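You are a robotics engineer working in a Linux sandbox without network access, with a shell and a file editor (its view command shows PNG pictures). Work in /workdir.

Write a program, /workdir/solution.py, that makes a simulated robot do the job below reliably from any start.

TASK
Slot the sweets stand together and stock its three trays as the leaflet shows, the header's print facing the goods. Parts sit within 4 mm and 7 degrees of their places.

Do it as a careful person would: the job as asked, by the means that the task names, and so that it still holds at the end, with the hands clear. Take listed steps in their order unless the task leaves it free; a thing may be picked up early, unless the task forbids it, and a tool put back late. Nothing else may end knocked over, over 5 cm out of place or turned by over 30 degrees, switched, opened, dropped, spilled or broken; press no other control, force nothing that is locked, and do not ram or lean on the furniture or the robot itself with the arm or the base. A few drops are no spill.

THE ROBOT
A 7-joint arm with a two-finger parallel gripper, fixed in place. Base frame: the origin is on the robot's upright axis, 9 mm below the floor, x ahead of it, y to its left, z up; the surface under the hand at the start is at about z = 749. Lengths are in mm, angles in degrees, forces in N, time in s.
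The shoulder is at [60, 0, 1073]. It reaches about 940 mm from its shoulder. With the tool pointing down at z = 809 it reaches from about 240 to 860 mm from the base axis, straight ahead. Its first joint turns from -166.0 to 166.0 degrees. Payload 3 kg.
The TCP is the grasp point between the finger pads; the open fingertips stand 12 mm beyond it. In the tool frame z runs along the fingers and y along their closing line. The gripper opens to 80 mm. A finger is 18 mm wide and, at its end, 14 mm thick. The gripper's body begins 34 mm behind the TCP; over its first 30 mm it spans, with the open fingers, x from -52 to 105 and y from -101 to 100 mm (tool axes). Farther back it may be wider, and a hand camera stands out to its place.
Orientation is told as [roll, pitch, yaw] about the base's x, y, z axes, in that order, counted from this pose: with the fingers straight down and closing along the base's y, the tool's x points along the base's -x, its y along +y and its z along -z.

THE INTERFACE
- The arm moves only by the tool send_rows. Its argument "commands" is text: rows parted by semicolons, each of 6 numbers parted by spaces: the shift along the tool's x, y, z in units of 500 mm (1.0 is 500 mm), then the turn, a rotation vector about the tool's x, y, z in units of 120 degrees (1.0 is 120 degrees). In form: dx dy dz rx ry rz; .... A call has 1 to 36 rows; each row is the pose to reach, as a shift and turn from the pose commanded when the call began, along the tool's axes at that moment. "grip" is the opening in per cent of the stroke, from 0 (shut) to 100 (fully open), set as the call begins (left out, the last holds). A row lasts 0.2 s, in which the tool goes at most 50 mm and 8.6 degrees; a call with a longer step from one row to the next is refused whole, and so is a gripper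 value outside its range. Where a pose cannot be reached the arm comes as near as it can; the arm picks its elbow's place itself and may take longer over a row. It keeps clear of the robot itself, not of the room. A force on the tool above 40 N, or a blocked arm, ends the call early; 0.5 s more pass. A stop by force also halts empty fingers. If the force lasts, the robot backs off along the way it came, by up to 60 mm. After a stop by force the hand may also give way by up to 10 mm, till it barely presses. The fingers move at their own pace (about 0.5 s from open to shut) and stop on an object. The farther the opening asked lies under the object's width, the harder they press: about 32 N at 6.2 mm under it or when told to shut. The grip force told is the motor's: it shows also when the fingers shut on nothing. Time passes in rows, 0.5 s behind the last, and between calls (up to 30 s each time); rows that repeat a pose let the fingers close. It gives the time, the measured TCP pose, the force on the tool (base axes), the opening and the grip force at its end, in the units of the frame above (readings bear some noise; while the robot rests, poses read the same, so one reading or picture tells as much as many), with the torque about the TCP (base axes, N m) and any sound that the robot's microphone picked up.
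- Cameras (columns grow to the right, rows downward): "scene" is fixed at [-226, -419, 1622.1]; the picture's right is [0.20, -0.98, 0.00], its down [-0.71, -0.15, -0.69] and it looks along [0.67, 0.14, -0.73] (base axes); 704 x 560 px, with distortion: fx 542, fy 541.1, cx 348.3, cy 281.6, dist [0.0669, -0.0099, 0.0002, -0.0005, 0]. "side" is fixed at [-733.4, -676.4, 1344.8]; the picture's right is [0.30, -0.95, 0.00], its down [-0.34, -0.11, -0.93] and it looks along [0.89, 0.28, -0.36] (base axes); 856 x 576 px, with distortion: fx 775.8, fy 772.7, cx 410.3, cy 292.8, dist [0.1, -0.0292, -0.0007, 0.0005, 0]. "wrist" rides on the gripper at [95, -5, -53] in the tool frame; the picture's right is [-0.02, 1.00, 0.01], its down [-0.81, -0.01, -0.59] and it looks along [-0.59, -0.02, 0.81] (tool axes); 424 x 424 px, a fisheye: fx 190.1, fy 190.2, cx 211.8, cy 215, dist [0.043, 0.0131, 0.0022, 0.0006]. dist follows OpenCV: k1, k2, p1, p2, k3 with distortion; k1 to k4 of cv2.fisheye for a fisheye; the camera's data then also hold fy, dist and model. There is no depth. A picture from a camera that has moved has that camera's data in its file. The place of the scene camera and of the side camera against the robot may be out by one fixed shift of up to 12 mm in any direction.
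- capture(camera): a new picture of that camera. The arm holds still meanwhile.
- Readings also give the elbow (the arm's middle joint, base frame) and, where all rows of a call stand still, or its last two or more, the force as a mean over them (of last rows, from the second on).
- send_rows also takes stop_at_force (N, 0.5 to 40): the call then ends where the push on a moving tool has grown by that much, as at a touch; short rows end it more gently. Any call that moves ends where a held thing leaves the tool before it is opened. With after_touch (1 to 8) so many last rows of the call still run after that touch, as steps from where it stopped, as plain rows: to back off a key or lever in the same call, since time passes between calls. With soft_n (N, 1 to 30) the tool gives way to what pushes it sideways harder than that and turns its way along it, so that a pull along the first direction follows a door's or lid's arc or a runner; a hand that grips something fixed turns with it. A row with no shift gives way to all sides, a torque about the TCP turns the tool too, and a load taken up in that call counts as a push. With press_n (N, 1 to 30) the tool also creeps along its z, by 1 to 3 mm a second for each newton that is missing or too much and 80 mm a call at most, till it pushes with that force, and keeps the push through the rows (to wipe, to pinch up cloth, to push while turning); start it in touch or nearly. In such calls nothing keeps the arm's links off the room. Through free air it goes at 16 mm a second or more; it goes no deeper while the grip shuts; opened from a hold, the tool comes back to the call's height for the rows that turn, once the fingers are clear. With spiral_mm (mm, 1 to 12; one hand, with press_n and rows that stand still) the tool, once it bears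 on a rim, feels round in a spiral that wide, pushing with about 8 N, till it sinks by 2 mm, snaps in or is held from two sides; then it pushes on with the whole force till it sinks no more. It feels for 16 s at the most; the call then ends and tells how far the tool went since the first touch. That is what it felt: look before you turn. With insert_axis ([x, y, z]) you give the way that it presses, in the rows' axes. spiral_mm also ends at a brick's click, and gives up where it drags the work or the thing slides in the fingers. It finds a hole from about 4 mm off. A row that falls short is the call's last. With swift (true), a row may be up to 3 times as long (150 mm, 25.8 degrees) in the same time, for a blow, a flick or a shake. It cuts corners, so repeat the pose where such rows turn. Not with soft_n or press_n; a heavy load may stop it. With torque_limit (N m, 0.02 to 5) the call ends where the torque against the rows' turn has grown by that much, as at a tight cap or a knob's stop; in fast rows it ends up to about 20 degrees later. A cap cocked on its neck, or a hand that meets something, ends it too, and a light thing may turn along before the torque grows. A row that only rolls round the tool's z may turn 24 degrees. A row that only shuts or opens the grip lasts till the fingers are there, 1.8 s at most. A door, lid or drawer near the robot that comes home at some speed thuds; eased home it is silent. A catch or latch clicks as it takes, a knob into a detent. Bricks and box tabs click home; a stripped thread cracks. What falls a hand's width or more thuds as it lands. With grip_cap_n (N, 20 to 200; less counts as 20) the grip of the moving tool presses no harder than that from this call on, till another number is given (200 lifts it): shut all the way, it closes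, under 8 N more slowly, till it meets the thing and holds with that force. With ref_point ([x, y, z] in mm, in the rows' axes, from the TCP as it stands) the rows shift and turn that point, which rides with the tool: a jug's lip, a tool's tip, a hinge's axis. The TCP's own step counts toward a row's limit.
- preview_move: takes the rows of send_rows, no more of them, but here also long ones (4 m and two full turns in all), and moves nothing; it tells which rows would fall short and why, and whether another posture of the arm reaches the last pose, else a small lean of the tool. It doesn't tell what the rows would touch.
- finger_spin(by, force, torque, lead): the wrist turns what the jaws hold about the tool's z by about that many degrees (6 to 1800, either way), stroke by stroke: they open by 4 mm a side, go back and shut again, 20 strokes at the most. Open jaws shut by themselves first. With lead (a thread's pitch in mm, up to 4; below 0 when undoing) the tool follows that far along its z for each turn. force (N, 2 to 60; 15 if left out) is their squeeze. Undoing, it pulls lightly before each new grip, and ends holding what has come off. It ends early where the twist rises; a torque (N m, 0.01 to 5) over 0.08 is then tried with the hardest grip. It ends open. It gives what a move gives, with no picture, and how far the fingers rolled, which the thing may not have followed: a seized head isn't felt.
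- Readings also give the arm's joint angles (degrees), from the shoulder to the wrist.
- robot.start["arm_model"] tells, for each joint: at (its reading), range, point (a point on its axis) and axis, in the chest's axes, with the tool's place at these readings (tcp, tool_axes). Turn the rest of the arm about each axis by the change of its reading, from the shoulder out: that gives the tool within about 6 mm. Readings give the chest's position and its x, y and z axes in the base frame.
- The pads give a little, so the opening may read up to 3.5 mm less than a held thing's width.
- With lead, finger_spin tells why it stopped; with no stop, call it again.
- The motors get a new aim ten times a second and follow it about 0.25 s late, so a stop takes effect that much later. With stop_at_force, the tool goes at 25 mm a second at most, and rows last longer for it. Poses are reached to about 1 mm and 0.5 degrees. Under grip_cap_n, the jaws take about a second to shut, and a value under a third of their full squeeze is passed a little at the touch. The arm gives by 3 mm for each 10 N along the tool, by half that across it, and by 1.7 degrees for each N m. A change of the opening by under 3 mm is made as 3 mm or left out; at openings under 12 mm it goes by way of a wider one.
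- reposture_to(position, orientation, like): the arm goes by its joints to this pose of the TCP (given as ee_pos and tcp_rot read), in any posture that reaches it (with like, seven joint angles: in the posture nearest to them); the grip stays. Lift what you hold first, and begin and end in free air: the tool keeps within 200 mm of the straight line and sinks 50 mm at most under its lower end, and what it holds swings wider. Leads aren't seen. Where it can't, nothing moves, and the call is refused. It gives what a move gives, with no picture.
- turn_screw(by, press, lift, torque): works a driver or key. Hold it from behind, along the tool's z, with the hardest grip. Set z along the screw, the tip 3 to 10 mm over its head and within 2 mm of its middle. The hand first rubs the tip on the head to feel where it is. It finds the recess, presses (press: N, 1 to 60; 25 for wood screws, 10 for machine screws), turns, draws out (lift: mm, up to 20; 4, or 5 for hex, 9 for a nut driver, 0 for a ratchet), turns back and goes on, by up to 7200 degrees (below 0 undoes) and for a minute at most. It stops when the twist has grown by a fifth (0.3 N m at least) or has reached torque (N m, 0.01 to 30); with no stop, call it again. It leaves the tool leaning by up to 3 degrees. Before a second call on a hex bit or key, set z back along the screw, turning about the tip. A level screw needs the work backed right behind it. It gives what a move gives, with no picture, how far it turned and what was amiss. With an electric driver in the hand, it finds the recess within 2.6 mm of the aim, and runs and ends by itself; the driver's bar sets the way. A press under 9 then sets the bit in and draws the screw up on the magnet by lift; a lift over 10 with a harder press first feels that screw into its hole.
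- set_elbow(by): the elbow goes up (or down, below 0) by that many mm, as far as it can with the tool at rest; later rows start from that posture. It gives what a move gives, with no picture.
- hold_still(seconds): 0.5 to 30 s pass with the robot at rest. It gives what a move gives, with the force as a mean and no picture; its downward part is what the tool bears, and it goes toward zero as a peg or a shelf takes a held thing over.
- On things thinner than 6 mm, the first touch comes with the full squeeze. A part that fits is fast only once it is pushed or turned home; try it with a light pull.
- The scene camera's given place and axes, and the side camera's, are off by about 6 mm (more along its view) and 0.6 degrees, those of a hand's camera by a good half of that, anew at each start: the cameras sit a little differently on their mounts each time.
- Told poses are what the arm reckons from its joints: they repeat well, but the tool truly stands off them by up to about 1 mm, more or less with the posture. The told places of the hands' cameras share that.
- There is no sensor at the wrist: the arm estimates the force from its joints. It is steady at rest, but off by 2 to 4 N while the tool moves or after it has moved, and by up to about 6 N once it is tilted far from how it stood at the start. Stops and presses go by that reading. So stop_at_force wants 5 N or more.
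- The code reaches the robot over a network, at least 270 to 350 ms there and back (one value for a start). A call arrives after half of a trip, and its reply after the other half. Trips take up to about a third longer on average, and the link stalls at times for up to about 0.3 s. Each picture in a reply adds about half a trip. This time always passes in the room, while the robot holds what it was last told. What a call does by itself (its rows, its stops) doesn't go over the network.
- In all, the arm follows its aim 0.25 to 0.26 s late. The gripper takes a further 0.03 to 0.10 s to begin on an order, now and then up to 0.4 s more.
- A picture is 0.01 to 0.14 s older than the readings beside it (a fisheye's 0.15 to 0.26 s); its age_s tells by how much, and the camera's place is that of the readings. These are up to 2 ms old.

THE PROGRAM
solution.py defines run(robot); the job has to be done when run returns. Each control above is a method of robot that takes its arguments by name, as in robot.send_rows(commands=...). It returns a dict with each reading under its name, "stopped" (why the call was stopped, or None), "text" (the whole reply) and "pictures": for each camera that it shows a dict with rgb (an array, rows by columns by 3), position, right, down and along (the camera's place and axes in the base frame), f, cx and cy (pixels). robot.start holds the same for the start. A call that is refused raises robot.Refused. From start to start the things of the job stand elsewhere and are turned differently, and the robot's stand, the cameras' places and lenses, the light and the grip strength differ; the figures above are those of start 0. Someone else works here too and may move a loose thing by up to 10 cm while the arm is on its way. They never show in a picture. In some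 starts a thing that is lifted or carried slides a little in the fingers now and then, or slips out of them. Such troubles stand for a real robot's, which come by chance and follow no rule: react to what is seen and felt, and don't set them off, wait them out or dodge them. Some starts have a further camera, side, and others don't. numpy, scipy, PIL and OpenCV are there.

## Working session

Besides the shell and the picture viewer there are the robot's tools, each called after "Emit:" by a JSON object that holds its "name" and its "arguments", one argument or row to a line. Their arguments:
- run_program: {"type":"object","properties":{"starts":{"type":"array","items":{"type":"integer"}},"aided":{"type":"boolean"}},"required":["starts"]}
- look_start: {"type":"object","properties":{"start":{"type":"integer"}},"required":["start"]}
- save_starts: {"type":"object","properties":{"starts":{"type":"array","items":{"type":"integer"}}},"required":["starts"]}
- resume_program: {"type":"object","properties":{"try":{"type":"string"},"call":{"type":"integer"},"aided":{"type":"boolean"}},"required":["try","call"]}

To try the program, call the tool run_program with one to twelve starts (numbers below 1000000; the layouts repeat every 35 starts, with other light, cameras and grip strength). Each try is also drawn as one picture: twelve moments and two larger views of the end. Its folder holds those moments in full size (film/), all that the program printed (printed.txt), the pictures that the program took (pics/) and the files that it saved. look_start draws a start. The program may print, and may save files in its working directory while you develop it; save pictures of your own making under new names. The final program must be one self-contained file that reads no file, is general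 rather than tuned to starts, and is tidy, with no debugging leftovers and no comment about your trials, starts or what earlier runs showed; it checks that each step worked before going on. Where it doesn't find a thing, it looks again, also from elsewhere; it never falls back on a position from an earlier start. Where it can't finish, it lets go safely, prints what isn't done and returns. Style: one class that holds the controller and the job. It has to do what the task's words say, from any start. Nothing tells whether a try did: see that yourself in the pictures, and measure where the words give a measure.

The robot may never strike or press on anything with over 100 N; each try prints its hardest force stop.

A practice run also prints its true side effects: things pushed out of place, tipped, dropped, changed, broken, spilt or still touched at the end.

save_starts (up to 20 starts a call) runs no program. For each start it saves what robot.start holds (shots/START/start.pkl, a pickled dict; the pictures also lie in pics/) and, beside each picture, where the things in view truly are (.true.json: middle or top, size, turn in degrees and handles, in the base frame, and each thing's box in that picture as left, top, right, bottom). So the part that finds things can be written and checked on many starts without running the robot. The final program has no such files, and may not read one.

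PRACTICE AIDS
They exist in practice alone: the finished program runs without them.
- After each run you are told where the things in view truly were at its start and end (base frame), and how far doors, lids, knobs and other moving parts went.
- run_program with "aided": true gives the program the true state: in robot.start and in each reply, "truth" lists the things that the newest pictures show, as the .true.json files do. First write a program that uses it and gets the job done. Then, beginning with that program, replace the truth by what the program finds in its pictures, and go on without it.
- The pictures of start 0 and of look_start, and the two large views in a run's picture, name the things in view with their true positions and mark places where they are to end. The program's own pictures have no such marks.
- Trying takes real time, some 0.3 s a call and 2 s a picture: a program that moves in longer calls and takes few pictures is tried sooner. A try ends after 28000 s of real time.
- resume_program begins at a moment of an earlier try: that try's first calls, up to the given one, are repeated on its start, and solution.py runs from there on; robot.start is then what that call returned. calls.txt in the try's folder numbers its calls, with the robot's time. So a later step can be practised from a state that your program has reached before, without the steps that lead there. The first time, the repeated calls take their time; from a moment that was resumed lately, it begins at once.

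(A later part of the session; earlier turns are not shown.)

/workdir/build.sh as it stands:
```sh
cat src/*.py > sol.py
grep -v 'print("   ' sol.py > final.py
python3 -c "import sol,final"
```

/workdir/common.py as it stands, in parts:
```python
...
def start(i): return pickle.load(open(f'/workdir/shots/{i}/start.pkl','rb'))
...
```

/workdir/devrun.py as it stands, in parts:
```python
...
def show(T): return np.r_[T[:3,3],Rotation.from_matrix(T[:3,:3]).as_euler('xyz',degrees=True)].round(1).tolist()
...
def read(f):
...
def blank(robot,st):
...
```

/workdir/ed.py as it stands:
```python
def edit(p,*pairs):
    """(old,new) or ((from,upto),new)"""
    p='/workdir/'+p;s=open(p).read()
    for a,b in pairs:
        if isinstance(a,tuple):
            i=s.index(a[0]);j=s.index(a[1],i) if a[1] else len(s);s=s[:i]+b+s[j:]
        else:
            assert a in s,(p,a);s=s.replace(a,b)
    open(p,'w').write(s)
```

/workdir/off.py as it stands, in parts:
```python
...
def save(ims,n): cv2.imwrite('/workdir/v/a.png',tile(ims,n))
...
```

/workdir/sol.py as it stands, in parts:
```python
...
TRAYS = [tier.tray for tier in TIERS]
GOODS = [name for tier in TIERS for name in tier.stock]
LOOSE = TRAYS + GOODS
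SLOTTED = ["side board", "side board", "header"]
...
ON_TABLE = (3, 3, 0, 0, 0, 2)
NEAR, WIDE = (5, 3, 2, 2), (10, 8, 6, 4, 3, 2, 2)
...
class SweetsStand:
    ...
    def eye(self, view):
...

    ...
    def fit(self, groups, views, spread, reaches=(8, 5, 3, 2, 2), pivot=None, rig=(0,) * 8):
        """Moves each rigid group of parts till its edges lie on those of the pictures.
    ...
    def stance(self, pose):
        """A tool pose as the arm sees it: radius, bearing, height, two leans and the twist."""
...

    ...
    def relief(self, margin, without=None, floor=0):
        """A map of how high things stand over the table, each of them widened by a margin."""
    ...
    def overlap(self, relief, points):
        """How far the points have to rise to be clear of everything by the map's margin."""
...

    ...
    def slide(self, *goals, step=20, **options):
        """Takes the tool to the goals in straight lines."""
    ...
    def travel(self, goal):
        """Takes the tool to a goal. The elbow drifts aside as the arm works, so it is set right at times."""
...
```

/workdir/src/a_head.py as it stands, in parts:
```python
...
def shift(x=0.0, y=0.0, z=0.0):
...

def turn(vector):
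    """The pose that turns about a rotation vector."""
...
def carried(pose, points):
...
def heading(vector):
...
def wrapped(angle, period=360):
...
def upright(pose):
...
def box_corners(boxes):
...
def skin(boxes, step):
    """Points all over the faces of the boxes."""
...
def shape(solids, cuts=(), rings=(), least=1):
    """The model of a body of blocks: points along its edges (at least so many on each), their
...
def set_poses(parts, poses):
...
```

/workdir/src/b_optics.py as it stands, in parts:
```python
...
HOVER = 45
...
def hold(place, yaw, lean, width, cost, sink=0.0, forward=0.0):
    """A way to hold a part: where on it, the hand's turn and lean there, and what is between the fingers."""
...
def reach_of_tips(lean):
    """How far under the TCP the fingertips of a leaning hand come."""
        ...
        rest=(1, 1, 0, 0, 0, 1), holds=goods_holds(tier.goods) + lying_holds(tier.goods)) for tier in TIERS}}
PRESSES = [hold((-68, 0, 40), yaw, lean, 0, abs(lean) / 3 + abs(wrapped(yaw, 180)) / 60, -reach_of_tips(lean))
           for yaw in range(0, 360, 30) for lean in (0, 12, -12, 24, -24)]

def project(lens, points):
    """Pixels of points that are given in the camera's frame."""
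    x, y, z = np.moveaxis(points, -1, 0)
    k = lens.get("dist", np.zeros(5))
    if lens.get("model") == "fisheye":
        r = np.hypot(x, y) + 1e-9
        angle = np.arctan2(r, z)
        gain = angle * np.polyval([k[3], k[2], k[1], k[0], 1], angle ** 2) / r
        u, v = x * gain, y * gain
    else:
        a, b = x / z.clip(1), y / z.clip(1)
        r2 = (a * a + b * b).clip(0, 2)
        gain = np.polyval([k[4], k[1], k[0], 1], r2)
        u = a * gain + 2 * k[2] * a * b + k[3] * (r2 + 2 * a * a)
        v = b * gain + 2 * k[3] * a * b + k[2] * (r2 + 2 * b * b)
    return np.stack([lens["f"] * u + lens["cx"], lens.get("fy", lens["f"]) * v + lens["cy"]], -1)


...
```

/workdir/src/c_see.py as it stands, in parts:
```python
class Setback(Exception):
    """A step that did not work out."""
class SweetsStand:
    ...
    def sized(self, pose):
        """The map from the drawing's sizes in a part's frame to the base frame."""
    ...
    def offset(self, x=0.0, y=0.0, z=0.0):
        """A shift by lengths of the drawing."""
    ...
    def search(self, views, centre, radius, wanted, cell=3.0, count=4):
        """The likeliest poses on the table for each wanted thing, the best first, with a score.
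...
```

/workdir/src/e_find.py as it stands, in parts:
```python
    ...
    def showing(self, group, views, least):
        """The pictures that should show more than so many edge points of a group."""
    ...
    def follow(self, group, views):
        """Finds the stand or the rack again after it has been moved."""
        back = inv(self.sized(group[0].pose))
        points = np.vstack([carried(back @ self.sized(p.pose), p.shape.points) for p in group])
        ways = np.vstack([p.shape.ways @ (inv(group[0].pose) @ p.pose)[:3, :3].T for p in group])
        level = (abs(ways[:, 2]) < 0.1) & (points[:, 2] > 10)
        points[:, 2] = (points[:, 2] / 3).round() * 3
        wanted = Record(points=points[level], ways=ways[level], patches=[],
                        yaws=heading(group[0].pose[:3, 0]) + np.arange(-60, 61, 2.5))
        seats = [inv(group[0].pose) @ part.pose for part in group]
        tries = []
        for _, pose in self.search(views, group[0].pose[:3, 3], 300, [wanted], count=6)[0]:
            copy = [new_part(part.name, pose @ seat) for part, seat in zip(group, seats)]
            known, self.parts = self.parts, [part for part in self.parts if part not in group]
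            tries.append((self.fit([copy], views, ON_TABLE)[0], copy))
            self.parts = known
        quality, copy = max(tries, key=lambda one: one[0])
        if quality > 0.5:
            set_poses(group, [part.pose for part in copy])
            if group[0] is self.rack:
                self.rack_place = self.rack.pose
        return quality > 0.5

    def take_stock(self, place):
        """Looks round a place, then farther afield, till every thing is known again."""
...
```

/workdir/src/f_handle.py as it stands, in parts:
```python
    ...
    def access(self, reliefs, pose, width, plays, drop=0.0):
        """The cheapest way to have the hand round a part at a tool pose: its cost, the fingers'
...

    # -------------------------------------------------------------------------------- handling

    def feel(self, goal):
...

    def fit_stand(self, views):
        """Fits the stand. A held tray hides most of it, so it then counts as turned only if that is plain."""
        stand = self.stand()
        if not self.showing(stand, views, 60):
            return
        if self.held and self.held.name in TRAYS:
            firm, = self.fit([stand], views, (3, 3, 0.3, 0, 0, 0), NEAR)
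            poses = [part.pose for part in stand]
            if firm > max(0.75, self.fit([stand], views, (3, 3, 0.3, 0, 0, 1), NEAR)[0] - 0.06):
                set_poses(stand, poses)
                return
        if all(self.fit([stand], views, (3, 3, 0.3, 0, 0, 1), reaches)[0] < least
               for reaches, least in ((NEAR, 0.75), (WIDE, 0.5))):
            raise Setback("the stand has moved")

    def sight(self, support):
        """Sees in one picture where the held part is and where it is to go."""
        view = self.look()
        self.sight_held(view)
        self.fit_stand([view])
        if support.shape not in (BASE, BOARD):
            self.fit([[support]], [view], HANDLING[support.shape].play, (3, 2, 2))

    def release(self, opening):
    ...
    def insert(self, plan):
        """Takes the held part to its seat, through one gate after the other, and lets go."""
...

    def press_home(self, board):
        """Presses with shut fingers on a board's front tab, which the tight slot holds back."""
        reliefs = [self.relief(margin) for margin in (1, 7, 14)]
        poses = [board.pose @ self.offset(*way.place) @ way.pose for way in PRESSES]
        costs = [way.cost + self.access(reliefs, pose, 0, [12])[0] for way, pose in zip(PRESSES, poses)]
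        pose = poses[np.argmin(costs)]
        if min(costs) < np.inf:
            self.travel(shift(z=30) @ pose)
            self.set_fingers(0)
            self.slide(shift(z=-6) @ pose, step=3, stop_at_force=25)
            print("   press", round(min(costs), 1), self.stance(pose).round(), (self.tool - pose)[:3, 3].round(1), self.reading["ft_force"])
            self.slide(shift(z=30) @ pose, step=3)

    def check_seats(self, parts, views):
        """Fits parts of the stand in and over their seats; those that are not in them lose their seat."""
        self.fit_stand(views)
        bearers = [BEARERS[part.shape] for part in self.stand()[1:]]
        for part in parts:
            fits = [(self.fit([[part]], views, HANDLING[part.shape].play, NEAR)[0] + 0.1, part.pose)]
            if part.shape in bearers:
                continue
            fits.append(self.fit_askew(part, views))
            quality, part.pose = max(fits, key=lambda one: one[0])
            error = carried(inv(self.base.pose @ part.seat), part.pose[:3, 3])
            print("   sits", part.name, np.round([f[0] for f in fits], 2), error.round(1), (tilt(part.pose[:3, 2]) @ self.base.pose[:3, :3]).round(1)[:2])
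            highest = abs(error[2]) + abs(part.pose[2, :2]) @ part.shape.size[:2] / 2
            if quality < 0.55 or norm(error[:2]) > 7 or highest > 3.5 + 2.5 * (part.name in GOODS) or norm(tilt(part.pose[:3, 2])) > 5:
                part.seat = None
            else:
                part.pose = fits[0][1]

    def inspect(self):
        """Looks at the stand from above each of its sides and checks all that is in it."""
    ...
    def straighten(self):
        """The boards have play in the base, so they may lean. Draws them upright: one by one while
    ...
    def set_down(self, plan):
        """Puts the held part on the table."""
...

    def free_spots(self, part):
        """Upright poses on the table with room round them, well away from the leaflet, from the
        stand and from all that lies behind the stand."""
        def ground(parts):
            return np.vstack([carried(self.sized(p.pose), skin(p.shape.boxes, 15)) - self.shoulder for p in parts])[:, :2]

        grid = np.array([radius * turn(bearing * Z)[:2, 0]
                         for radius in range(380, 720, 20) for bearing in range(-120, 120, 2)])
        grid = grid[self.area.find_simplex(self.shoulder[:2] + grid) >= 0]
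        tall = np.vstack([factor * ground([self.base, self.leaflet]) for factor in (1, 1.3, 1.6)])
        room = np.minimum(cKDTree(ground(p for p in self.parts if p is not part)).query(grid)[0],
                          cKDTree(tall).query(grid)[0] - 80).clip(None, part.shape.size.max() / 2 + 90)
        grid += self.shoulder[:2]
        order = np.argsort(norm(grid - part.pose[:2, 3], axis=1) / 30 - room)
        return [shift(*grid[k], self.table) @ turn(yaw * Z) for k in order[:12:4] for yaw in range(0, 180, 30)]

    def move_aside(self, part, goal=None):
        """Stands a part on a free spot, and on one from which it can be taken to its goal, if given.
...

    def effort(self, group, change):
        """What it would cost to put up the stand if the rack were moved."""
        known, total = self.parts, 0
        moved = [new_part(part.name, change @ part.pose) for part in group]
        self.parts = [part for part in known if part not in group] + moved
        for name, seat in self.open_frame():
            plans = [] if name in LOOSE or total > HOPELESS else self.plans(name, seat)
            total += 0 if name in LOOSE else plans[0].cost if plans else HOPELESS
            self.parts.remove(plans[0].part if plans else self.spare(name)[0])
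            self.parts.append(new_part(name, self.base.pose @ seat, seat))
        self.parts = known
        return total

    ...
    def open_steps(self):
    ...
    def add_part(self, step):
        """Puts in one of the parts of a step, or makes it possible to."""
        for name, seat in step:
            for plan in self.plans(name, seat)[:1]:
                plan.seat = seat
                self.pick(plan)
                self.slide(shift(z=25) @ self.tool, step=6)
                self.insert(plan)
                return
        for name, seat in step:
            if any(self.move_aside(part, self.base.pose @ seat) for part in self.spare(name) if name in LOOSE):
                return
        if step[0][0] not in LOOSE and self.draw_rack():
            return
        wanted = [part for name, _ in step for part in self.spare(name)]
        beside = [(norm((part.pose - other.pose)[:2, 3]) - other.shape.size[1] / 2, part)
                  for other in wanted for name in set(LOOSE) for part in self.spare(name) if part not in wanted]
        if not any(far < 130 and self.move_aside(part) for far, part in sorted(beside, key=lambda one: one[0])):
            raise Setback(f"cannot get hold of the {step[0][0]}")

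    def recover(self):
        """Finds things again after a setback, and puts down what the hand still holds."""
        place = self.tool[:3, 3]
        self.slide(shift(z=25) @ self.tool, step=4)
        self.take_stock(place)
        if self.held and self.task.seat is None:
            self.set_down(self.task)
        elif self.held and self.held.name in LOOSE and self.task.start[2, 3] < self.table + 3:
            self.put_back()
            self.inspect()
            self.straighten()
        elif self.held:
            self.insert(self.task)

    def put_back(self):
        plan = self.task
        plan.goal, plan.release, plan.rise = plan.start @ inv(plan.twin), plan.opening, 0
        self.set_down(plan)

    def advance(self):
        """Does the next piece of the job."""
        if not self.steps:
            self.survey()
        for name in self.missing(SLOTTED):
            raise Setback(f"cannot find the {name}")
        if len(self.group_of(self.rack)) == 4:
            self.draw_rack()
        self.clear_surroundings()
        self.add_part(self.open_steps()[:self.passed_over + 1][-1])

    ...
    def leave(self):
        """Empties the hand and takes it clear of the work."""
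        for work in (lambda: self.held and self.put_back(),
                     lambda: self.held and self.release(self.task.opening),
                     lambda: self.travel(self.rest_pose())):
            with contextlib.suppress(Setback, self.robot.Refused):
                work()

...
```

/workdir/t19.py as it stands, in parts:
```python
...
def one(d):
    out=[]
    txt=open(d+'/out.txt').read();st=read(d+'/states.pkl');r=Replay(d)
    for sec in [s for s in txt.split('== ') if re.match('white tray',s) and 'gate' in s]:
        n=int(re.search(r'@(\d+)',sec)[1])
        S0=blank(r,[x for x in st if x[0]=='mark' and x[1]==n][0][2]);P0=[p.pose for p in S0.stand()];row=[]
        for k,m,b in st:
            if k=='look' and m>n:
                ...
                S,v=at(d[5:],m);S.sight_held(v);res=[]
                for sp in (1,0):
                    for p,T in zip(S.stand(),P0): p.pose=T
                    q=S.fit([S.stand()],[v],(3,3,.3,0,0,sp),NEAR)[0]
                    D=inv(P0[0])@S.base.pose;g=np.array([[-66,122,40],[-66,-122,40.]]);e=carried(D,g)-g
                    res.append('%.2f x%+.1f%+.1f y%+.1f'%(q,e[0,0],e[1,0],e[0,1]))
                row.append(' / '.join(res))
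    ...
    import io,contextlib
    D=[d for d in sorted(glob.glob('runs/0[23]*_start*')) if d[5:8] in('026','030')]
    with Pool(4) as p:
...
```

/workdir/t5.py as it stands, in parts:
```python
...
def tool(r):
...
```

View /workdir/v/a.png

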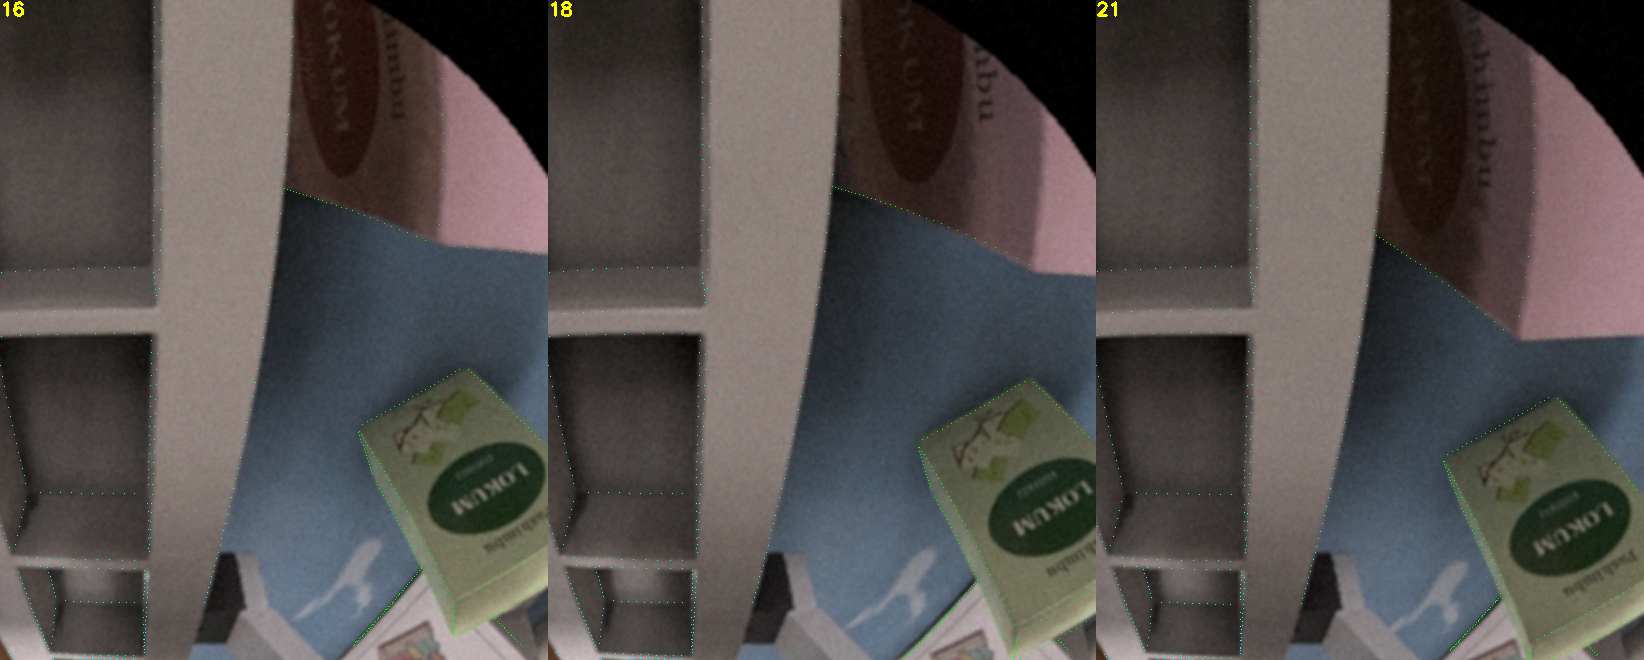

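```bash
cd /workdir && python3 - <<'E'
s=open('t19.py').read()
s=s.replace("for sp in (1,0):","for sp in (3,.4,.15):").replace("(3,3,.3,0,0,sp)","(sp,sp,min(sp,.3),0,0,0)").replace("'%.2f x%+.1f%+.1f y%+.1f'%(q,e[0,0],e[1,0],e[0,1])","'%.2f %+.1f%+.1f'%(q,e[0,0],e[0,1])").replace("in('026','030')","in('030','032')").replace("'white tray'","'(white|black) tray'")
open('t19.py','w').write(s)
E
python3 t19.py | grep -v SLID
```

```text
030_start185  0.98 -0.2+0.1 / 0.98 -0.1+0.1 / 0.98 -0.0+0.1 | 0.97 +0.1+0.3 / 0.97 +0.1+0.2 / 0.97 +0.0+0.1
030_start185  0.94 -0.9-0.1 / 0.94 -0.9-0.1 / 0.96 -0.8-0.1 | 0.94 -1.0-0.0 / 0.94 -1.0-0.0 / 0.95 -0.9-0.0
030_start186  0.95 -0.2-1.1 / 0.95 -0.1-0.9 / 0.91 +0.0+0.1 | 0.95 +0.0+0.4 / 0.95 +0.0+0.3 / 0.92 -0.0+0.2
030_start186  0.89 -0.3-0.3 / 0.90 -0.3-0.3 / 0.90 -0.3-0.2 | 0.87 -0.6-0.4 / 0.88 -0.6-0.4 / 0.88 -0.5-0.3
030_start187  0.95 +0.0+1.0 / 0.94 +0.1+0.8 / 0.88 +0.1+0.0 | 0.96 +0.0+1.0 / 0.93 +0.1+0.7 / 0.92 +0.1-0.0
030_start187  0.95 +0.0+1.0 / 0.95 +0.0+0.9 / 0.90 +0.0+0.6 | 0.96 +0.0+1.0 / 0.96 +0.0+0.9 / 0.94 +0.0+0.7
030_start188  0.95 +0.8+0.5 / 0.91 +0.5+0.4 / 0.92 +0.2+0.3 | 0.91 +1.0+0.2 / 0.89 +0.5+0.2 / 0.93 +0.2+0.1
030_start188  0.91 +0.7+0.0 / 0.91 +0.7+0.0 / 0.90 +0.5+0.0 | 0.89 +0.7+0.2 / 0.88 +0.7+0.2 / 0.87 +0.5+0.2
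030_start189  0.97 +0.9+0.1 / 0.95 +0.6+0.2 / 0.89 +0.1+0.1 | 0.97 +1.0+0.2 / 0.93 +0.2+0.2 / 0.93 +0.0+0.1
030_start189  0.91 +0.1+0.5 / 0.91 +0.1+0.5 / 0.92 +0.0+0.4 | 0.91 -0.2+0.7 / 0.91 -0.2+0.7 / 0.90 -0.2+0.6
030_start190  0.93 -0.3+0.1 / 0.93 -0.2+0.1 / 0.93 -0.1+0.0 | 0.90 -0.6+0.2 / 0.89 -0.5+0.2 / 0.83 -0.1+0.1
030_start190  0.91 -0.7+0.0 / 0.90 -0.6+0.0 / 0.90 -0.6-0.0 | 0.88 -0.5-0.2 / 0.89 -0.5-0.2 / 0.89 -0.5-0.2
030_start210  0.96 -0.8-0.8 / 0.96 -0.3-0.0 / 0.96 -0.1-0.0 | 0.96 -1.0-0.8 / 0.96 -0.3-0.0 / 0.96 -0.1-0.0
030_start210  0.89 -0.4+0.4 / 0.89 -0.4+0.3 / 0.87 -0.4+0.3 | 0.87 -0.3+0.4 / 0.87 -0.3+0.4 / 0.86 -0.3+0.3
030_start213  0.91 +0.7-0.5 / 0.93 +0.5-0.4 / 0.93 +0.1-0.1 | 0.95 +0.6-0.4 / 0.94 +0.4-0.3 / 0.94 +0.1-0.1
030_start213  0.81 -0.3-3.5 / 0.89 -0.2+0.2 / 0.90 -0.1+0.1 | 0.77 +0.0-2.3 / 0.70 +0.1-0.2 / 0.75 -0.0+0.0
030_start218  0.96 +0.8+0.6 / 0.97 +0.5+0.6 / 0.97 +0.2+0.2 | 0.97 +0.6+0.6 / 0.97 +0.3+0.6 / 0.97 +0.1+0.2
030_start218  0.96 -0.4+0.2 / 0.94 -0.4+0.2 / 0.93 -0.4+0.1 | 0.97 -0.2+0.2 / 0.97 -0.2+0.2 / 0.96 -0.2+0.1
030_start219  0.89 +0.1+0.5 / 0.88 +0.1+0.4 / 0.87 +0.1+0.2 | 0.83 -0.3+0.6 / 0.84 -0.3+0.5 / 0.82 -0.2+0.2
030_start219  0.91 -0.2+0.8 / 0.91 -0.2+0.7 / 0.88 -0.1+0.5 | 0.92 -0.2+0.8 / 0.91 -0.2+0.7 / 0.89 -0.2+0.6
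032_start213  0.83 +0.0-4.1 / 0.93 -0.1+0.1 / 0.91 -0.0+0.0 | 0.86 -4.1-6.9 / 0.90 -1.1+0.1 / 0.22 -0.1+0.1
032_start213  0.82 +0.6-0.2 / 0.81 +0.4-0.3 / 0.78 +0.2-0.2 | 0.85 +1.5-1.0 / 0.78 +1.0-0.7 / 0.68 -0.0-0.2
```

```bash
cd /workdir && python3 - <<'E'
import re,glob
for d in sorted(glob.glob('runs/0[23]*_start*')):
    if d[5:8] not in('022','026','030') or '213' in d: continue
    for s in open(d+'/out.txt').read().split('== '):
        if 'tray' in s[:12]:
            for l in s.split('\n'):
                if 'fit_stand' in l: print(d[5:],s[:10],l)
E
python3 - <<'E'
from ed import edit
edit('src/f_handle.py',
(('    def fit_stand(self','    def sight(self'),'''    def holds_tray(self):
        return self.held is not None and self.held.name in TRAYS

    def fit_stand(self, views):
        """Fits the stand. A held tray hides most of it, so it then counts as turned only if that is plain."""
        stand = self.stand()
        if not self.showing(stand, views, 60):
            return
        if self.holds_tray():
            firm, = self.fit([stand], views, (0.4, 0.4, 0.3, 0, 0, 0), NEAR)
            poses = [part.pose for part in stand]
            free, = self.fit([stand], views, (1, 1, 0.3, 0, 0, 0.5), NEAR)
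            if free < firm + 0.06:
                set_poses(stand, poses)
            found = max(firm, free) > 0.55
        else:
            found = any(self.fit([stand], views, (3, 3, 0.3, 0, 0, 1), reaches)[0] > least
                        for reaches, least in ((NEAR, 0.75), (WIDE, 0.5)))
        if not found:
            raise Setback("the stand has moved")

'''),
(('    def recover(self','    def put_back(self'),'''    def recover(self):
        """Finds things again after a setback, and puts down what the hand still holds. A tray goes
        back to its place first, as it is in the camera's way."""
        place = self.tool[:3, 3]
        self.slide(shift(z=25) @ self.tool, step=4)
        loose = self.held and self.held.name in LOOSE and self.task.start[2, 3] < self.table + 3
        if loose and self.holds_tray():
            self.put_back()
        if not self.holds_tray():
            self.take_stock(place)
        if self.held and self.task.seat is None:
            self.set_down(self.task)
        elif self.held and not loose:
            self.insert(self.task)
        elif loose:
            self.put_back()
            self.inspect()
            self.straighten()

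'''),
('''        plan = self.task
        plan.goal, plan.release, plan.rise = plan.start @ inv(plan.twin), plan.opening, 0
        self.set_down(plan)
''','''        """Puts what the hand holds back where it was."""
        if self.held:
            plan = self.task
            plan.goal, plan.release, plan.rise = plan.start @ inv(plan.twin), plan.opening, 0
            self.set_down(plan)
'''),
("for work in (lambda: self.held and self.put_back(),\n                     lambda: self.held and self.release(self.task.opening),","for work in (self.put_back, lambda: self.held and self.release(self.task.opening),"))
edit('src/e_find.py',('''            tries.append((self.fit([copy], views, ON_TABLE)[0], copy))
''','''            quality, = self.fit([copy], views, ON_TABLE)
            tries.append((quality * bool(self.showing(copy, views, len(points) / 6)), copy))
'''))
E
sh build.sh
```

```text
(no output)
```

```bash
cd /workdir && python3 - <<'E'
from ed import edit
edit('src/f_handle.py',
(('    def recover(self','    def advance(self'),'''    def recover(self):
        """Finds things again after a setback, and puts down what the hand still holds. A tray is
        put down first, as it is in the camera's way."""
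        place, part = self.tool[:3, 3], self.held
        self.slide(shift(z=25) @ self.tool, step=4)
        if self.holds_tray():
            self.put_back()
        self.take_stock(place)
        if self.held and self.task.seat is None:
            self.set_down(self.task)
        elif part and part.name in SLOTTED:
            self.insert(self.task)
        elif part:
            self.put_back()
            self.inspect()
            self.straighten()

    def put_back(self):
        """Puts what the hand holds back where it was. Trays and goods that did not stand on the
        table go to a free spot."""
        if self.held:
            plan = self.task
            plan.goal, plan.twin, plan.release, plan.rise = plan.start, np.eye(4), plan.opening, 0
            if self.held.name in LOOSE and plan.start[2, 3] > self.table + 3:
                reliefs = [self.relief(1, self.held)]
                plan.goal = min((spot @ turn(a * Z) for spot in self.free_spots(self.held) for a in (0, 180)),
                                key=lambda spot: self.access(reliefs, spot @ plan.hold, plan.width, [10]))
            self.set_down(plan)

'''))
E
sh build.sh; cat t14.py t15.py
```

```text
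"""coverage: can dropped goods be got hold of?"""
from off import *
import sys,contextlib,io,collections
class Got(Exception):pass
class T(Dev):
    def pick(s,p): raise Got(p)
    def mark(s,n):pass
cases=[]
if os.path.exists('cases.pkl'): cases=pickle.load(open('cases.pkl','rb'))
else:
  rng=np.random.default_rng(0)
  for d in sorted(glob.glob('runs/02[26]_start*')):
    M=[x for x in read(d+'/states.pkl') if x[0]=='mark'][8:-1]
    for k in rng.choice(len(M),5):
        S=blank(None,M[k][2]);step=S.open_steps()[0];name,seat=step[0]
        if name not in GOODS or not S.spare(name): continue
        p=S.spare(name)[0];a,b=p.pose[:2,3],(S.base.pose@seat)[:2,3]
        for _ in range(200):
            c=a+(b-a)*rng.uniform(0,1)+rng.normal(0,35,2);F=falls(p.shape)
            p.pose=shift(*c,S.table)@turn(rng.uniform(0,360)*Z)@S.scaled(F[rng.integers(len(F))][0])
            if not any(S.clash(p,o,-1) for o in S.parts if o is not p): break
        cases.append((d,int(k),S.parts.index(p),S.state()))
  pickle.dump(cases,open('cases.pkl','wb'))
C=collections.Counter()
for i,(d,k,j,b) in enumerate(cases):
    if sys.argv[1:] and str(i) not in sys.argv[1:]: continue
    S=blank(None,b);S.__class__=T;p=S.parts[j];step=[s for s in S.open_steps()[0] if s[0]==p.name][:1]
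    S.parts=[q for q in S.parts if q is p or q.name!=p.name or q.seat is not None];t=time.time()
    try:
        with contextlib.redirect_stdout(io.StringIO()): S.add_part(step)
        o='none'
    except Got as g:
        P=g.args[0];o='other' if P.part is not p else 'direct' if P.seat is not None else 'standup' if upright(P.goal) else 'relay'
    except Setback: o='FAIL'
    C[o]+=1
    if o in('FAIL','other'): print(i,d[5:],p.name,o,carried(inv(S.base.pose)@S.sized(p.pose),p.shape.size*Z/2).round(),round(heading((inv(S.base.pose)@p.pose)[:3,2])),'r',round(norm(p.pose[:2,3])),'%.0fs'%(time.time()-t),flush=True)
print(C)
from off import *
cases=pickle.load(open('cases.pkl','rb'));bad=0
for i in [5,10,14,29,33,39,40,53,55,61,65,68,71,72,76,79,83,84,85,88,90]:
    d,k,j,b=cases[i]
    S=blank(None,b);p=S.parts[j]
    S.parts=[q for q in S.parts if q is p or q.name not in GOODS or q.seat is not None];t=time.time()
    R=[S.relief(1,p)]
    P=carried(S.sized(p.pose),skin(p.shape.boxes,10));c=P.mean(0);top=P[:,2].max()
    n=[]
    for off in (0,20,-20):
      ok=[]
      for lean,way in [(0,0)]+list(itertools.product((15,30,45),range(0,360,45))):
        for yaw in range(0,360,15):
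            T=shift(*(c+off*p.pose[:3,2])[:2],top+TIP+lean/8)@turn(lean*turn(way*Z)[:3,0])@turn(yaw*Z)@FINGERS_DOWN
            if S.access(R,T,0,[12])[0]<np.inf: ok.append(lean)
      n.append((len(ok),min(ok+[99])))
    g=[]
    for off in (0,20,-20):
      ok=0
      for w in HANDLING[p.shape].holds:
        if w.cost<15 or w.place[2]>50: continue
        for a in HANDLING[p.shape].twins:
            T=p.pose@turn(a*Z)@S.offset(*w.place)@w.pose
            if T[2,2]>-.7: continue
            for tw in (0,18,-18,36,-36):
                wd=w.width*S.scale/np.cos(np.radians(tw))+18*abs(np.tan(np.radians(tw)))
                if wd>77: continue
                if off and abs(T[:3,1]@p.pose[:3,2])>.5: continue
                for up in (0,9):
                    U=shift(*off*p.pose[:3,2]+up*Z)@about(shift(*c),turn(tw*Z))@T
                    ok+=S.access(R,U,wd,[6])[0]<np.inf
      g.append(int(ok))
    print(i,p.name,carried(inv(S.base.pose),c).round(),'drag',n,'twist',g,flush=True)
```

```bash
cd /workdir && cat > t21.py <<'E'
from off import *
cases=pickle.load(open('cases.pkl','rb'));ims=[]
print(len(cases))
for i in [5,10,14,29,33,39,40,53,55,61,65,68,71,72,76,79,83,84,85,88,90]:
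    d,k,j,b=cases[i]
    S=blank(None,b);p=S.parts[j];c=carried(S.sized(p.pose),p.shape.size*Z/2)
    H=S.relief(1,p).heights;im=cv2.applyColorMap(np.clip(H,0,255).astype(np.uint8),cv2.COLORMAP_JET)
    P=carried(S.sized(p.pose),box_corners(p.shape.boxes)).reshape(-1,3)
    cv2.fillConvexPoly(im,cv2.convexHull((P[:,:2]+ROOM).astype(np.int32)),(255,255,255))
    M=cv2.getRotationMatrix2D(tuple(c[:2]+ROOM),heading(c-S.shoulder)+90,.6);M[:,2]+=120-(c[:2]+ROOM)
    im=cv2.flip(cv2.warpAffine(im,M,(240,240)),1)
    cv2.putText(im,'%d r%d'%(i,norm((c-S.shoulder)[:2])),(0,15),0,.5,(255,255,255),1);ims.append(im)
save(ims,7)
E
python3 t21.py
```

```text
93
```

View /workdir/v/a.png

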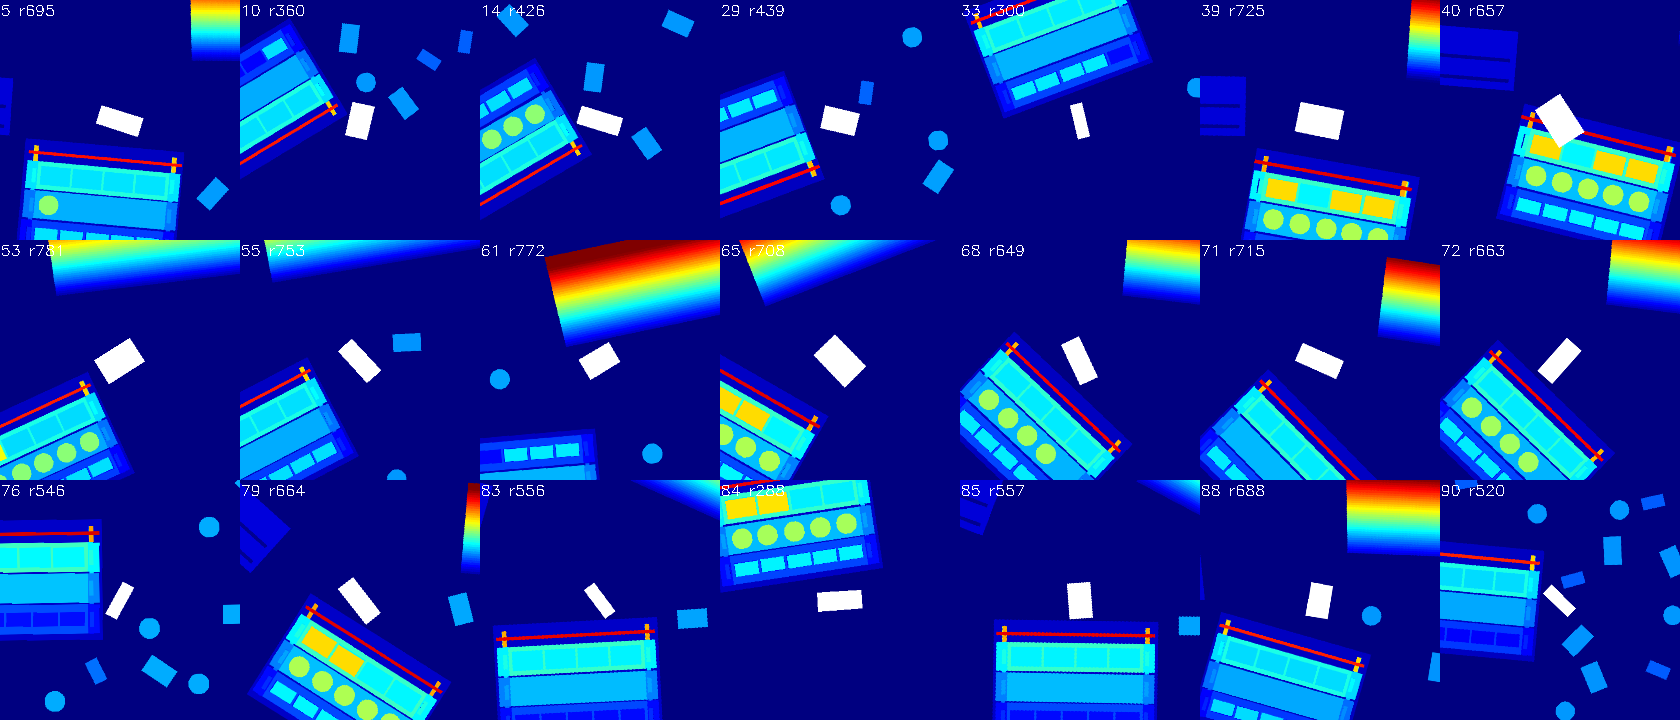

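```bash
cd /workdir && cat > t22.py <<'E'
from off import *
import re
for d in sorted(glob.glob('runs/0[23]*_start*')):
    if d[5:8] not in('021','022','026','030'): continue
    txt=open(d+'/out.txt').read()
    if 'slipped out' not in txt: continue
    st=read(d+'/states.pkl')
    for s in txt.split('== '):
        m=re.search(r'the ([a-z ]+) slipped out',s)
        if not m: continue
        n=int(re.search(r'@(\d+)',s)[1]);S=blank(None,[x for x in st if x[0]=='mark' and x[1]==n][0][2])
        f=re.findall(r"FOUND \w+ (\[.+\])",s)
        print(d[5:],m[1],[(a,carried(inv(S.base.pose),p[:3]).round().tolist(),'upright' if abs(p[3])+abs(p[4])<10 else 'lying') for x in f for a,p in eval(x)])
E
python3 t22.py
```

```text
021_start14 rose pack [('rose pack', [62.0, -272.0, -0.0], 'upright')]
021_start14 peanut tube []
022_start21 raisin tube [('raisin tube', [-113.0, 279.0, 17.0], 'lying')]
022_start21 hazelnut tube [('hazelnut tube', [50.0, 297.0, 16.0], 'lying')]
022_start21 pistachio pack [('pistachio pack', [-192.0, -92.0, 16.0], 'lying')]
022_start21 pistachio pack [('pistachio pack', [29.0, 366.0, -0.0], 'upright')]
022_start24 side board []
022_start24 hazelnut tube [('hazelnut tube', [34.0, -261.0, 16.0], 'lying')]
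026_start27 white tray [('white tray', [-147.0, 187.0, -0.0], 'upright')]
026_start27 cherry pack [('cherry pack', [-118.0, -270.0, 19.0], 'lying')]
026_start33 brown tray [('brown tray', [72.0, 301.0, -0.0], 'upright')]
030_start185 peanut tube [('peanut tube', [16.0, -366.0, -1.0], 'upright')]
030_start187 header []
030_start188 lemon pack [('lemon pack', [-297.0, -239.0, -0.0], 'upright')]
030_start188 rose pack [('rose pack', [-234.0, -472.0, -0.0], 'upright')]
030_start189 mint pack [('mint pack', [163.0, -406.0, 0.0], 'upright')]
030_start219 mint pack [('mint pack', [101.0, -419.0, -0.0], 'upright')]
```

```bash
cd /workdir && time python3 t15.py; grep -A12 "peanut tube slipped" runs/021_start14/out.txt | cut -c1-150; cat runs/028_start182/printed.txt | uniq -c
```

```text
5 peanut tube [138. -21.  16.] drag [(0, 99), (0, 99), (0, 99)] twist [0, 0, 0]
10 mint pack [113. 142.  10.] drag [(16, 15), (14, 15), (21, 15)] twist [1, 0, 0]
14 peanut tube [ 51. 170.  16.] drag [(30, 30), (63, 30), (32, 30)] twist [13, 31, 1]
29 cherry pack [ 14. 192.  10.] drag [(34, 30), (31, 30), (58, 30)] twist [8, 0, 4]
33 cherry pack [-143.   16.   17.] drag [(11, 15), (29, 15), (15, 0)] twist [0, 7, 0]
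39 pistachio pack [162.  44.  14.] drag [(0, 99), (0, 99), (0, 99)] twist [0, 0, 0]
40 pistachio pack [85. 75. 14.] drag [(0, 99), (0, 99), (0, 99)] twist [0, 0, 0]
53 pistachio pack [  88. -186.   14.] drag [(17, 15), (15, 30), (13, 15)] twist [2, 1, 0]
55 peanut tube [  48. -205.   16.] drag [(94, 0), (62, 15), (129, 0)] twist [30, 14, 43]
61 cherry pack [-209.  153.   11.] drag [(17, 0), (12, 0), (30, 0)] twist [2, 0, 2]
65 rose pack [ 189. -108.   15.] drag [(13, 45), (52, 30), (13, 45)] twist [0, 1, 0]
68 hazelnut tube [137.  24.  17.] drag [(0, 99), (0, 99), (0, 99)] twist [0, 0, 0]
71 hazelnut tube [168.  86.  17.] drag [(0, 99), (0, 99), (0, 99)] twist [0, 0, 0]
72 hazelnut tube [144.  38.  17.] drag [(0, 99), (0, 99), (10, 30)] twist [0, 0, 0]
76 mint pack [ -35. -168.   19.] drag [(161, 0), (152, 0), (181, 0)] twist [5, 4, 0]
79 pistachio pack [133.  63.  25.] drag [(0, 99), (0, 99), (0, 99)] twist [0, 0, 0]
83 mint pack [131. -43.  18.] drag [(28, 30), (63, 30), (5, 45)] twist [0, 6, 0]
84 pistachio pack [-141.  -57.   24.] drag [(6, 15), (26, 15), (7, 15)] twist [0, 0, 0]
85 mint pack [132.  -5.  10.] drag [(9, 45), (32, 30), (1, 45)] twist [0, 4, 0]
88 cherry pack [156. -22.  10.] drag [(0, 99), (0, 99), (0, 99)] twist [0, 0, 0]
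90 mint pack [  13. -163.   19.] drag [(67, 15), (17, 15), (123, 0)] twist [7, 2, 12]
Setback: the peanut tube slipped out
FOUND False []
FOUND False []
FOUND False []
== peanut tube @187 t=1091 cpu=76
   plan peanut tube cost 11.9 open 18/10 rise 0.0 [0.0, 0.0, 58.5, 0.0, -8.0, 0.0] [436.0, 11.0, -271.0, -2.0, -8.0, -11.0]
   width 32.9 33.0 19.5
   gate [0 0] [0. 0.] True [-0.6  0.8 -5.2] -0.3
   off [ 0.3  1.8 -0.2 -0.2 -0.   0.1] [0.6, -0.6, 2.6]
   sits peanut tube [1.06 0.73 0.41 0.63] [-0.1  1.3  0. ] [ 0.2 -0. ]
== raisin tube @203 t=1135 cpu=80
   plan raisin tube cost 12.2 open 18/10 rise 0.0 [0.0, 0.0, 58.5, 0.0, -8.0, 180.0] [361.0, -1.0, -271.0, -0.0, 8.0, 181.0]
   width 32.4 33.0 19.6
      1 Setback: the mint pack slipped out
      5 Setback: cannot get hold of the mint pack
      1 Not done: mint pack, hazelnut tube, peanut tube, raisin tube, peanut tube, hazelnut tube, rose pack, pistachio pack, pistachio pack, rose pack
real	0m24.722s
user	0m24.770s
sys	0m0.144s
```

```bash
cd /workdir && python3 - <<'E'
from ed import edit
edit('src/b_optics.py',(('PRESSES = ','\n\ndef project'),'''PRESSES = [hold((0, 0, 0), yaw, lean, 0, abs(lean) / 3 + abs(wrapped(yaw, 180)) / 60, -reach_of_tips(lean))
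           for yaw in range(0, 360, 15) for lean in range(-48, 49, 12)]
'''))
edit('src/f_handle.py',
(('    def press_home(self','    def check_seats(self'),'''    def press_home(self, board):
        """Presses with shut fingers on a board's front tab, which the tight slot holds back."""
        reliefs = [self.relief(margin) for margin in (1, 7, 14)]
        for pose in self.presses(reliefs, [board.pose @ self.offset(-68, 0, 40)])[:1]:
            self.travel(shift(z=30) @ pose)
            self.set_fingers(0)
            self.slide(shift(z=-6) @ pose, step=3, stop_at_force=25)
            print("   press", self.stance(pose).round(), (self.tool - pose)[:3, 3].round(1), self.reading["ft_force"])
            self.slide(shift(z=30) @ pose, step=3)

'''),
('''    # -------------------------------------------------------------------------------- handling
''','''    def presses(self, reliefs, places):
        """The tool poses in which shut fingers can press on one of the places, the best first."""
        ways = [(way.cost + self.access(reliefs, shift(z=2) @ place @ way.pose, 0, [12])[0], place @ way.pose)
                for place in places for way in PRESSES]
        return [pose for cost, pose in sorted(ways, key=lambda one: one[0]) if cost < np.inf]

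    # -------------------------------------------------------------------------------- handling
'''),
('''        def ground(parts):
            return np.vstack([carried(self.sized(p.pose), skin(p.shape.boxes, 15)) - self.shoulder for p in parts])[:, :2]

        grid = np.array([radius * turn(bearing * Z)[:2, 0]
                         for radius in range(380, 720, 20) for bearing in range(-120, 120, 2)])
        grid = grid[self.area.find_simplex(self.shoulder[:2] + grid) >= 0]
        tall = np.vstack([factor * ground([self.base, self.leaflet]) for factor in (1, 1.3, 1.6)])
        room = np.minimum(cKDTree(ground(p for p in self.parts if p is not part)).query(grid)[0],
                          cKDTree(tall).query(grid)[0] - 80).clip(None, part.shape.size.max() / 2 + 90)
        grid += self.shoulder[:2]
''','''        grid = self.shoulder[:2] + [radius * turn(bearing * Z)[:2, 0]
                                    for radius in range(380, 720, 20) for bearing in range(-120, 120, 2)]
        grid = grid[self.area.find_simplex(grid) >= 0]
        room = self.room(grid, part).clip(None, part.shape.size.max() / 2 + 90)
'''),
('''    def free_spots(self, part):
        """Upright poses on the table with room round them, well away from the leaflet, from the
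        stand and from all that lies behind the stand."""
''','''    def room(self, places, part):
        """How much room a part would have at places on the table. The hand needs more of it at the
        leaflet, at the stand and in all that lies behind the stand."""
        def ground(parts):
            return np.vstack([carried(self.sized(p.pose), skin(p.shape.boxes, 15)) - self.shoulder for p in parts])[:, :2]

        places = places - self.shoulder[:2]
        tall = np.vstack([factor * ground([self.base, self.leaflet]) for factor in (1, 1.3, 1.6)])
        return np.minimum(cKDTree(ground(p for p in self.parts if p is not part)).query(places)[0],
                          cKDTree(tall).query(places)[0] - 80)

    def free_spots(self, part):
        """Upright poses on the table with room round them."""
'''),
('''    def effort(self, group''','''    def draw_out(self, part):
        """Draws fallen goods that the hand cannot get round toward the open, with its fingertips on them."""
        points = carried(self.sized(part.pose), skin(part.shape.boxes, 6))
        top = shift(*points.mean(0)[:2], points[:, 2].max()) @ turn(heading(part.pose[:3, 2]) * Z)
        reliefs = [self.relief(margin, part) for margin in (1, 3, 7)]
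        draws = []
        for pose, angle in itertools.product(self.presses(reliefs, [top @ shift(x) for x in (0, 18, -18)])[:24:3],
                                             range(0, 360, 20)):
            for length in range(10, 160, 10):
                way = shift(*length * (top @ turn(angle * Z))[:3, 0])
                if (self.overlap(reliefs[0], carried(way, points)) > 8 and length > 10
                        or self.access(reliefs[:1], way @ pose, 0, [12])[0] == np.inf
                        or self.area.find_simplex((way @ top)[:2, 3]) < 0):
                    break
                rolling = part.shape.round * abs(np.sin(np.radians(angle)))
                draws += [(length * (0.1 + rolling), pose, way)] * (length > 20)
        if draws:
            room = self.room(np.array([(way @ top)[:2, 3] for *_, way in draws]), part).clip(None, 60)
            _, pose, way = draws[np.argmax(room - [cost for cost, *_ in draws])]
            print("   out", self.stance(pose).round(), way[:2, 3].round(), room.max().round())
            self.set_fingers(0)
            self.travel(shift(z=20) @ pose)
            self.slide(shift(z=-2) @ pose, step=2, stop_at_force=12)
            self.slide(way @ shift(z=-1.5) @ pose, step=5, stop_at_force=20)
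            self.slide(shift(z=HOVER) @ self.tool, step=8)
            self.parts.remove(part)
            self.take_stock(self.tool[:3, 3])
        return bool(draws)

    def effort(self, group'''),
('''        if not any(far < 130 and self.move_aside(part) for far, part in sorted(beside, key=lambda one: one[0])):
''','''        if not (any(far < 130 and self.move_aside(part) for far, part in sorted(beside, key=lambda one: one[0]))
                or any(self.draw_out(part) for part in wanted if not upright(part.pose))):
'''))
E
sh build.sh; cat > t23.py <<'E'
from off import *
cases=pickle.load(open('cases.pkl','rb'))
class Got(Exception):pass
class T(Dev):
    def set_fingers(s,o): f=sys._getframe(1).f_locals;raise Got(f['way'])
for i in [5,10,14,29,33,39,53,55,61,65,68,71,72,76,79,83,84,85,88,90]:
    d,k,j,b=cases[i]
    S=blank(None,b);S.__class__=T;p=S.parts[j]
    S.parts=[q for q in S.parts if q is p or q.name not in GOODS or q.seat is not None or norm((q.pose-p.pose)[:2,3])>150];t=time.time()
    try: print(i,p.name,S.draw_out(p))
    except Got as g:
        t=time.time()-t;p.pose=g.args[0]@p.pose;P=S.plan(p,p.pose);print(i,p.name,'then',P and round(P.cost),'%.0fs'%t)
E
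python3 t23.py | paste -sd' ' | sed 's/s  */s\n/g; s/False */False\n/g'
```

```text
5 peanut tube False
out [ 343.  -11. -303.   23.    7.  107.] [  12. -119.] 48.0 10 mint pack then 19 1s
out [ 422.  -13. -291.    9.   35.  -15.] [ -65. -124.] 60.0 14 peanut tube then 19 1s
out [ 436.   -9. -290.    5.   24.  -11.] [ 35. -94.] 48.0 29 cherry pack then 26 1s
out [ 283.    2. -283.   -6.   23.   14.] [ -35. -146.] 59.0 33 cherry pack then 26 0s
39 pistachio pack False
out [ 791.   46. -283.   24.   -5.   78.] [  49. -142.] 37.0 53 pistachio pack then 19 0s
out [ 740.   43. -283.   -0.    0.   59.] [  -8. -150.] 60.0 55 peanut tube then 21 1s
out [ 772.   39. -299.   -0.    0.  -14.] [  27. -148.] 46.0 61 cherry pack then 19 0s
out [ 696.    4. -281.   31.   18.  -60.] [  -1. -100.] 60.0 65 rose pack then 24 1s
out [ 666.   42. -277.   21.   29.  -35.] [ -2. -30.] -41.0 68 hazelnut tube then None 0s
out [ 708.   42. -278.   15.   19.  -37.] [ -0. -30.] -74.0 71 hazelnut tube then None 0s
out [ 664.   42. -277.   24.   27.  -41.] [ -5. -30.] -21.0 72 hazelnut tube then None 0s
out [ 546.   -1. -280.   -0.    0.    1.] [ -41. -113.] 60.0 76 mint pack then 19 1s
79 pistachio pack False
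out [ 571.    7. -277.   -2.   24.  185.] [22. 20.] -71.0 83 mint pack then None 1s
out [ 290.   -3. -268.    2.   12.   -8.] [ -41. -144.] 40.0 84 pistachio pack then 14 0s
out [ 575.   10. -294.   -2.   36.    4.] [ 27. -13.] -71.0 85 mint pack then None 1s
88 cherry pack False
out [ 509.   42. -289.   -0.    0.   33.] [ 70. -85.] 60.0 90 mint pack then 31 1s
```

```bash
cd /workdir && python3 - <<'E'
from ed import edit
edit('src/f_handle.py',("for length in range(10, 160, 10):","for length in range(10, 300, 10):"),
("for part in wanted if not upright(part.pose))):","for part in wanted if not upright(part.pose) and part.pose[2, 3] < self.table + 40)):"))
E
sh build.sh; python3 t23.py | paste -sd' ' | sed 's/s  */s\n/g; s/False */False\n/g' | grep -E " (68|71|72|83|85) "
python3 - <<'E'
from off import *
for d in ['030_start186','030_start210','030_start218','030_start190']:
    M=[x for x in read('runs/'+d+'/states.pkl') if x[0]=='mark']
    S=blank(None,M[8][2]);print(d,show(S.base.pose),[(x[1],blank(None,x[2]).open_steps()[0][0][0][:4]) for x in M[7:-1]])
E
```

```text
out [ 666.   42. -277.   21.   29.  -35.] [ -2. -30.] -41.0 68 hazelnut tube then None 0s
out [ 708.   42. -278.   15.   19.  -37.] [ -0. -30.] -74.0 71 hazelnut tube then None 0s
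out [ 664.   42. -277.   24.   27.  -41.] [ -5. -30.] -21.0 72 hazelnut tube then None 0s
out [ 571.    7. -277.   -2.   24.  185.] [22. 20.] -58.0 83 mint pack then None 1s
out [ 575.   10. -294.   -2.   36.    4.] [-16. 270.] -43.0 85 mint pack then 18 1s
030_start186 [402.1, 532.3, 731.7, 0.0, 0.0, 49.0] [(267, 'mint'), (285, 'mint'), (304, 'lemo'), (323, 'cher'), (341, 'cher'), (359, 'haze'), (377, 'pean'), (395, 'rais'), (413, 'pean'), (431, 'haze'), (449, 'rose'), (470, 'pist'), (488, 'pist'), (506, 'rose')]
030_start210 [585.8, -251.6, 749.6, 0.0, 0.0, -45.0] [(249, 'mint'), (268, 'mint'), (287, 'lemo'), (305, 'cher'), (323, 'cher'), (341, 'haze'), (359, 'pean'), (377, 'rais'), (395, 'pean'), (413, 'haze'), (431, 'rose'), (451, 'pist'), (469, 'pist'), (487, 'rose')]
030_start218 [559.5, 78.9, 738.4, 0.0, 0.0, 7.7] [(255, 'mint'), (274, 'mint'), (292, 'lemo'), (312, 'cher'), (331, 'cher'), (349, 'haze'), (367, 'pean'), (385, 'rais'), (403, 'pean'), (421, 'haze'), (440, 'rose'), (461, 'pist'), (479, 'pist'), (498, 'pist'), (514, 'pist')]
030_start190 [493.8, 398.5, 732.9, 0.0, 0.0, 29.1] [(227, 'head'), (262, 'mint'), (280, 'mint'), (299, 'lemo'), (317, 'cher'), (335, 'cher'), (355, 'haze'), (373, 'pean'), (391, 'rais'), (411, 'pean'), (429, 'haze'), (447, 'rose'), (466, 'pist'), (484, 'pist'), (502, 'rose')]
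```

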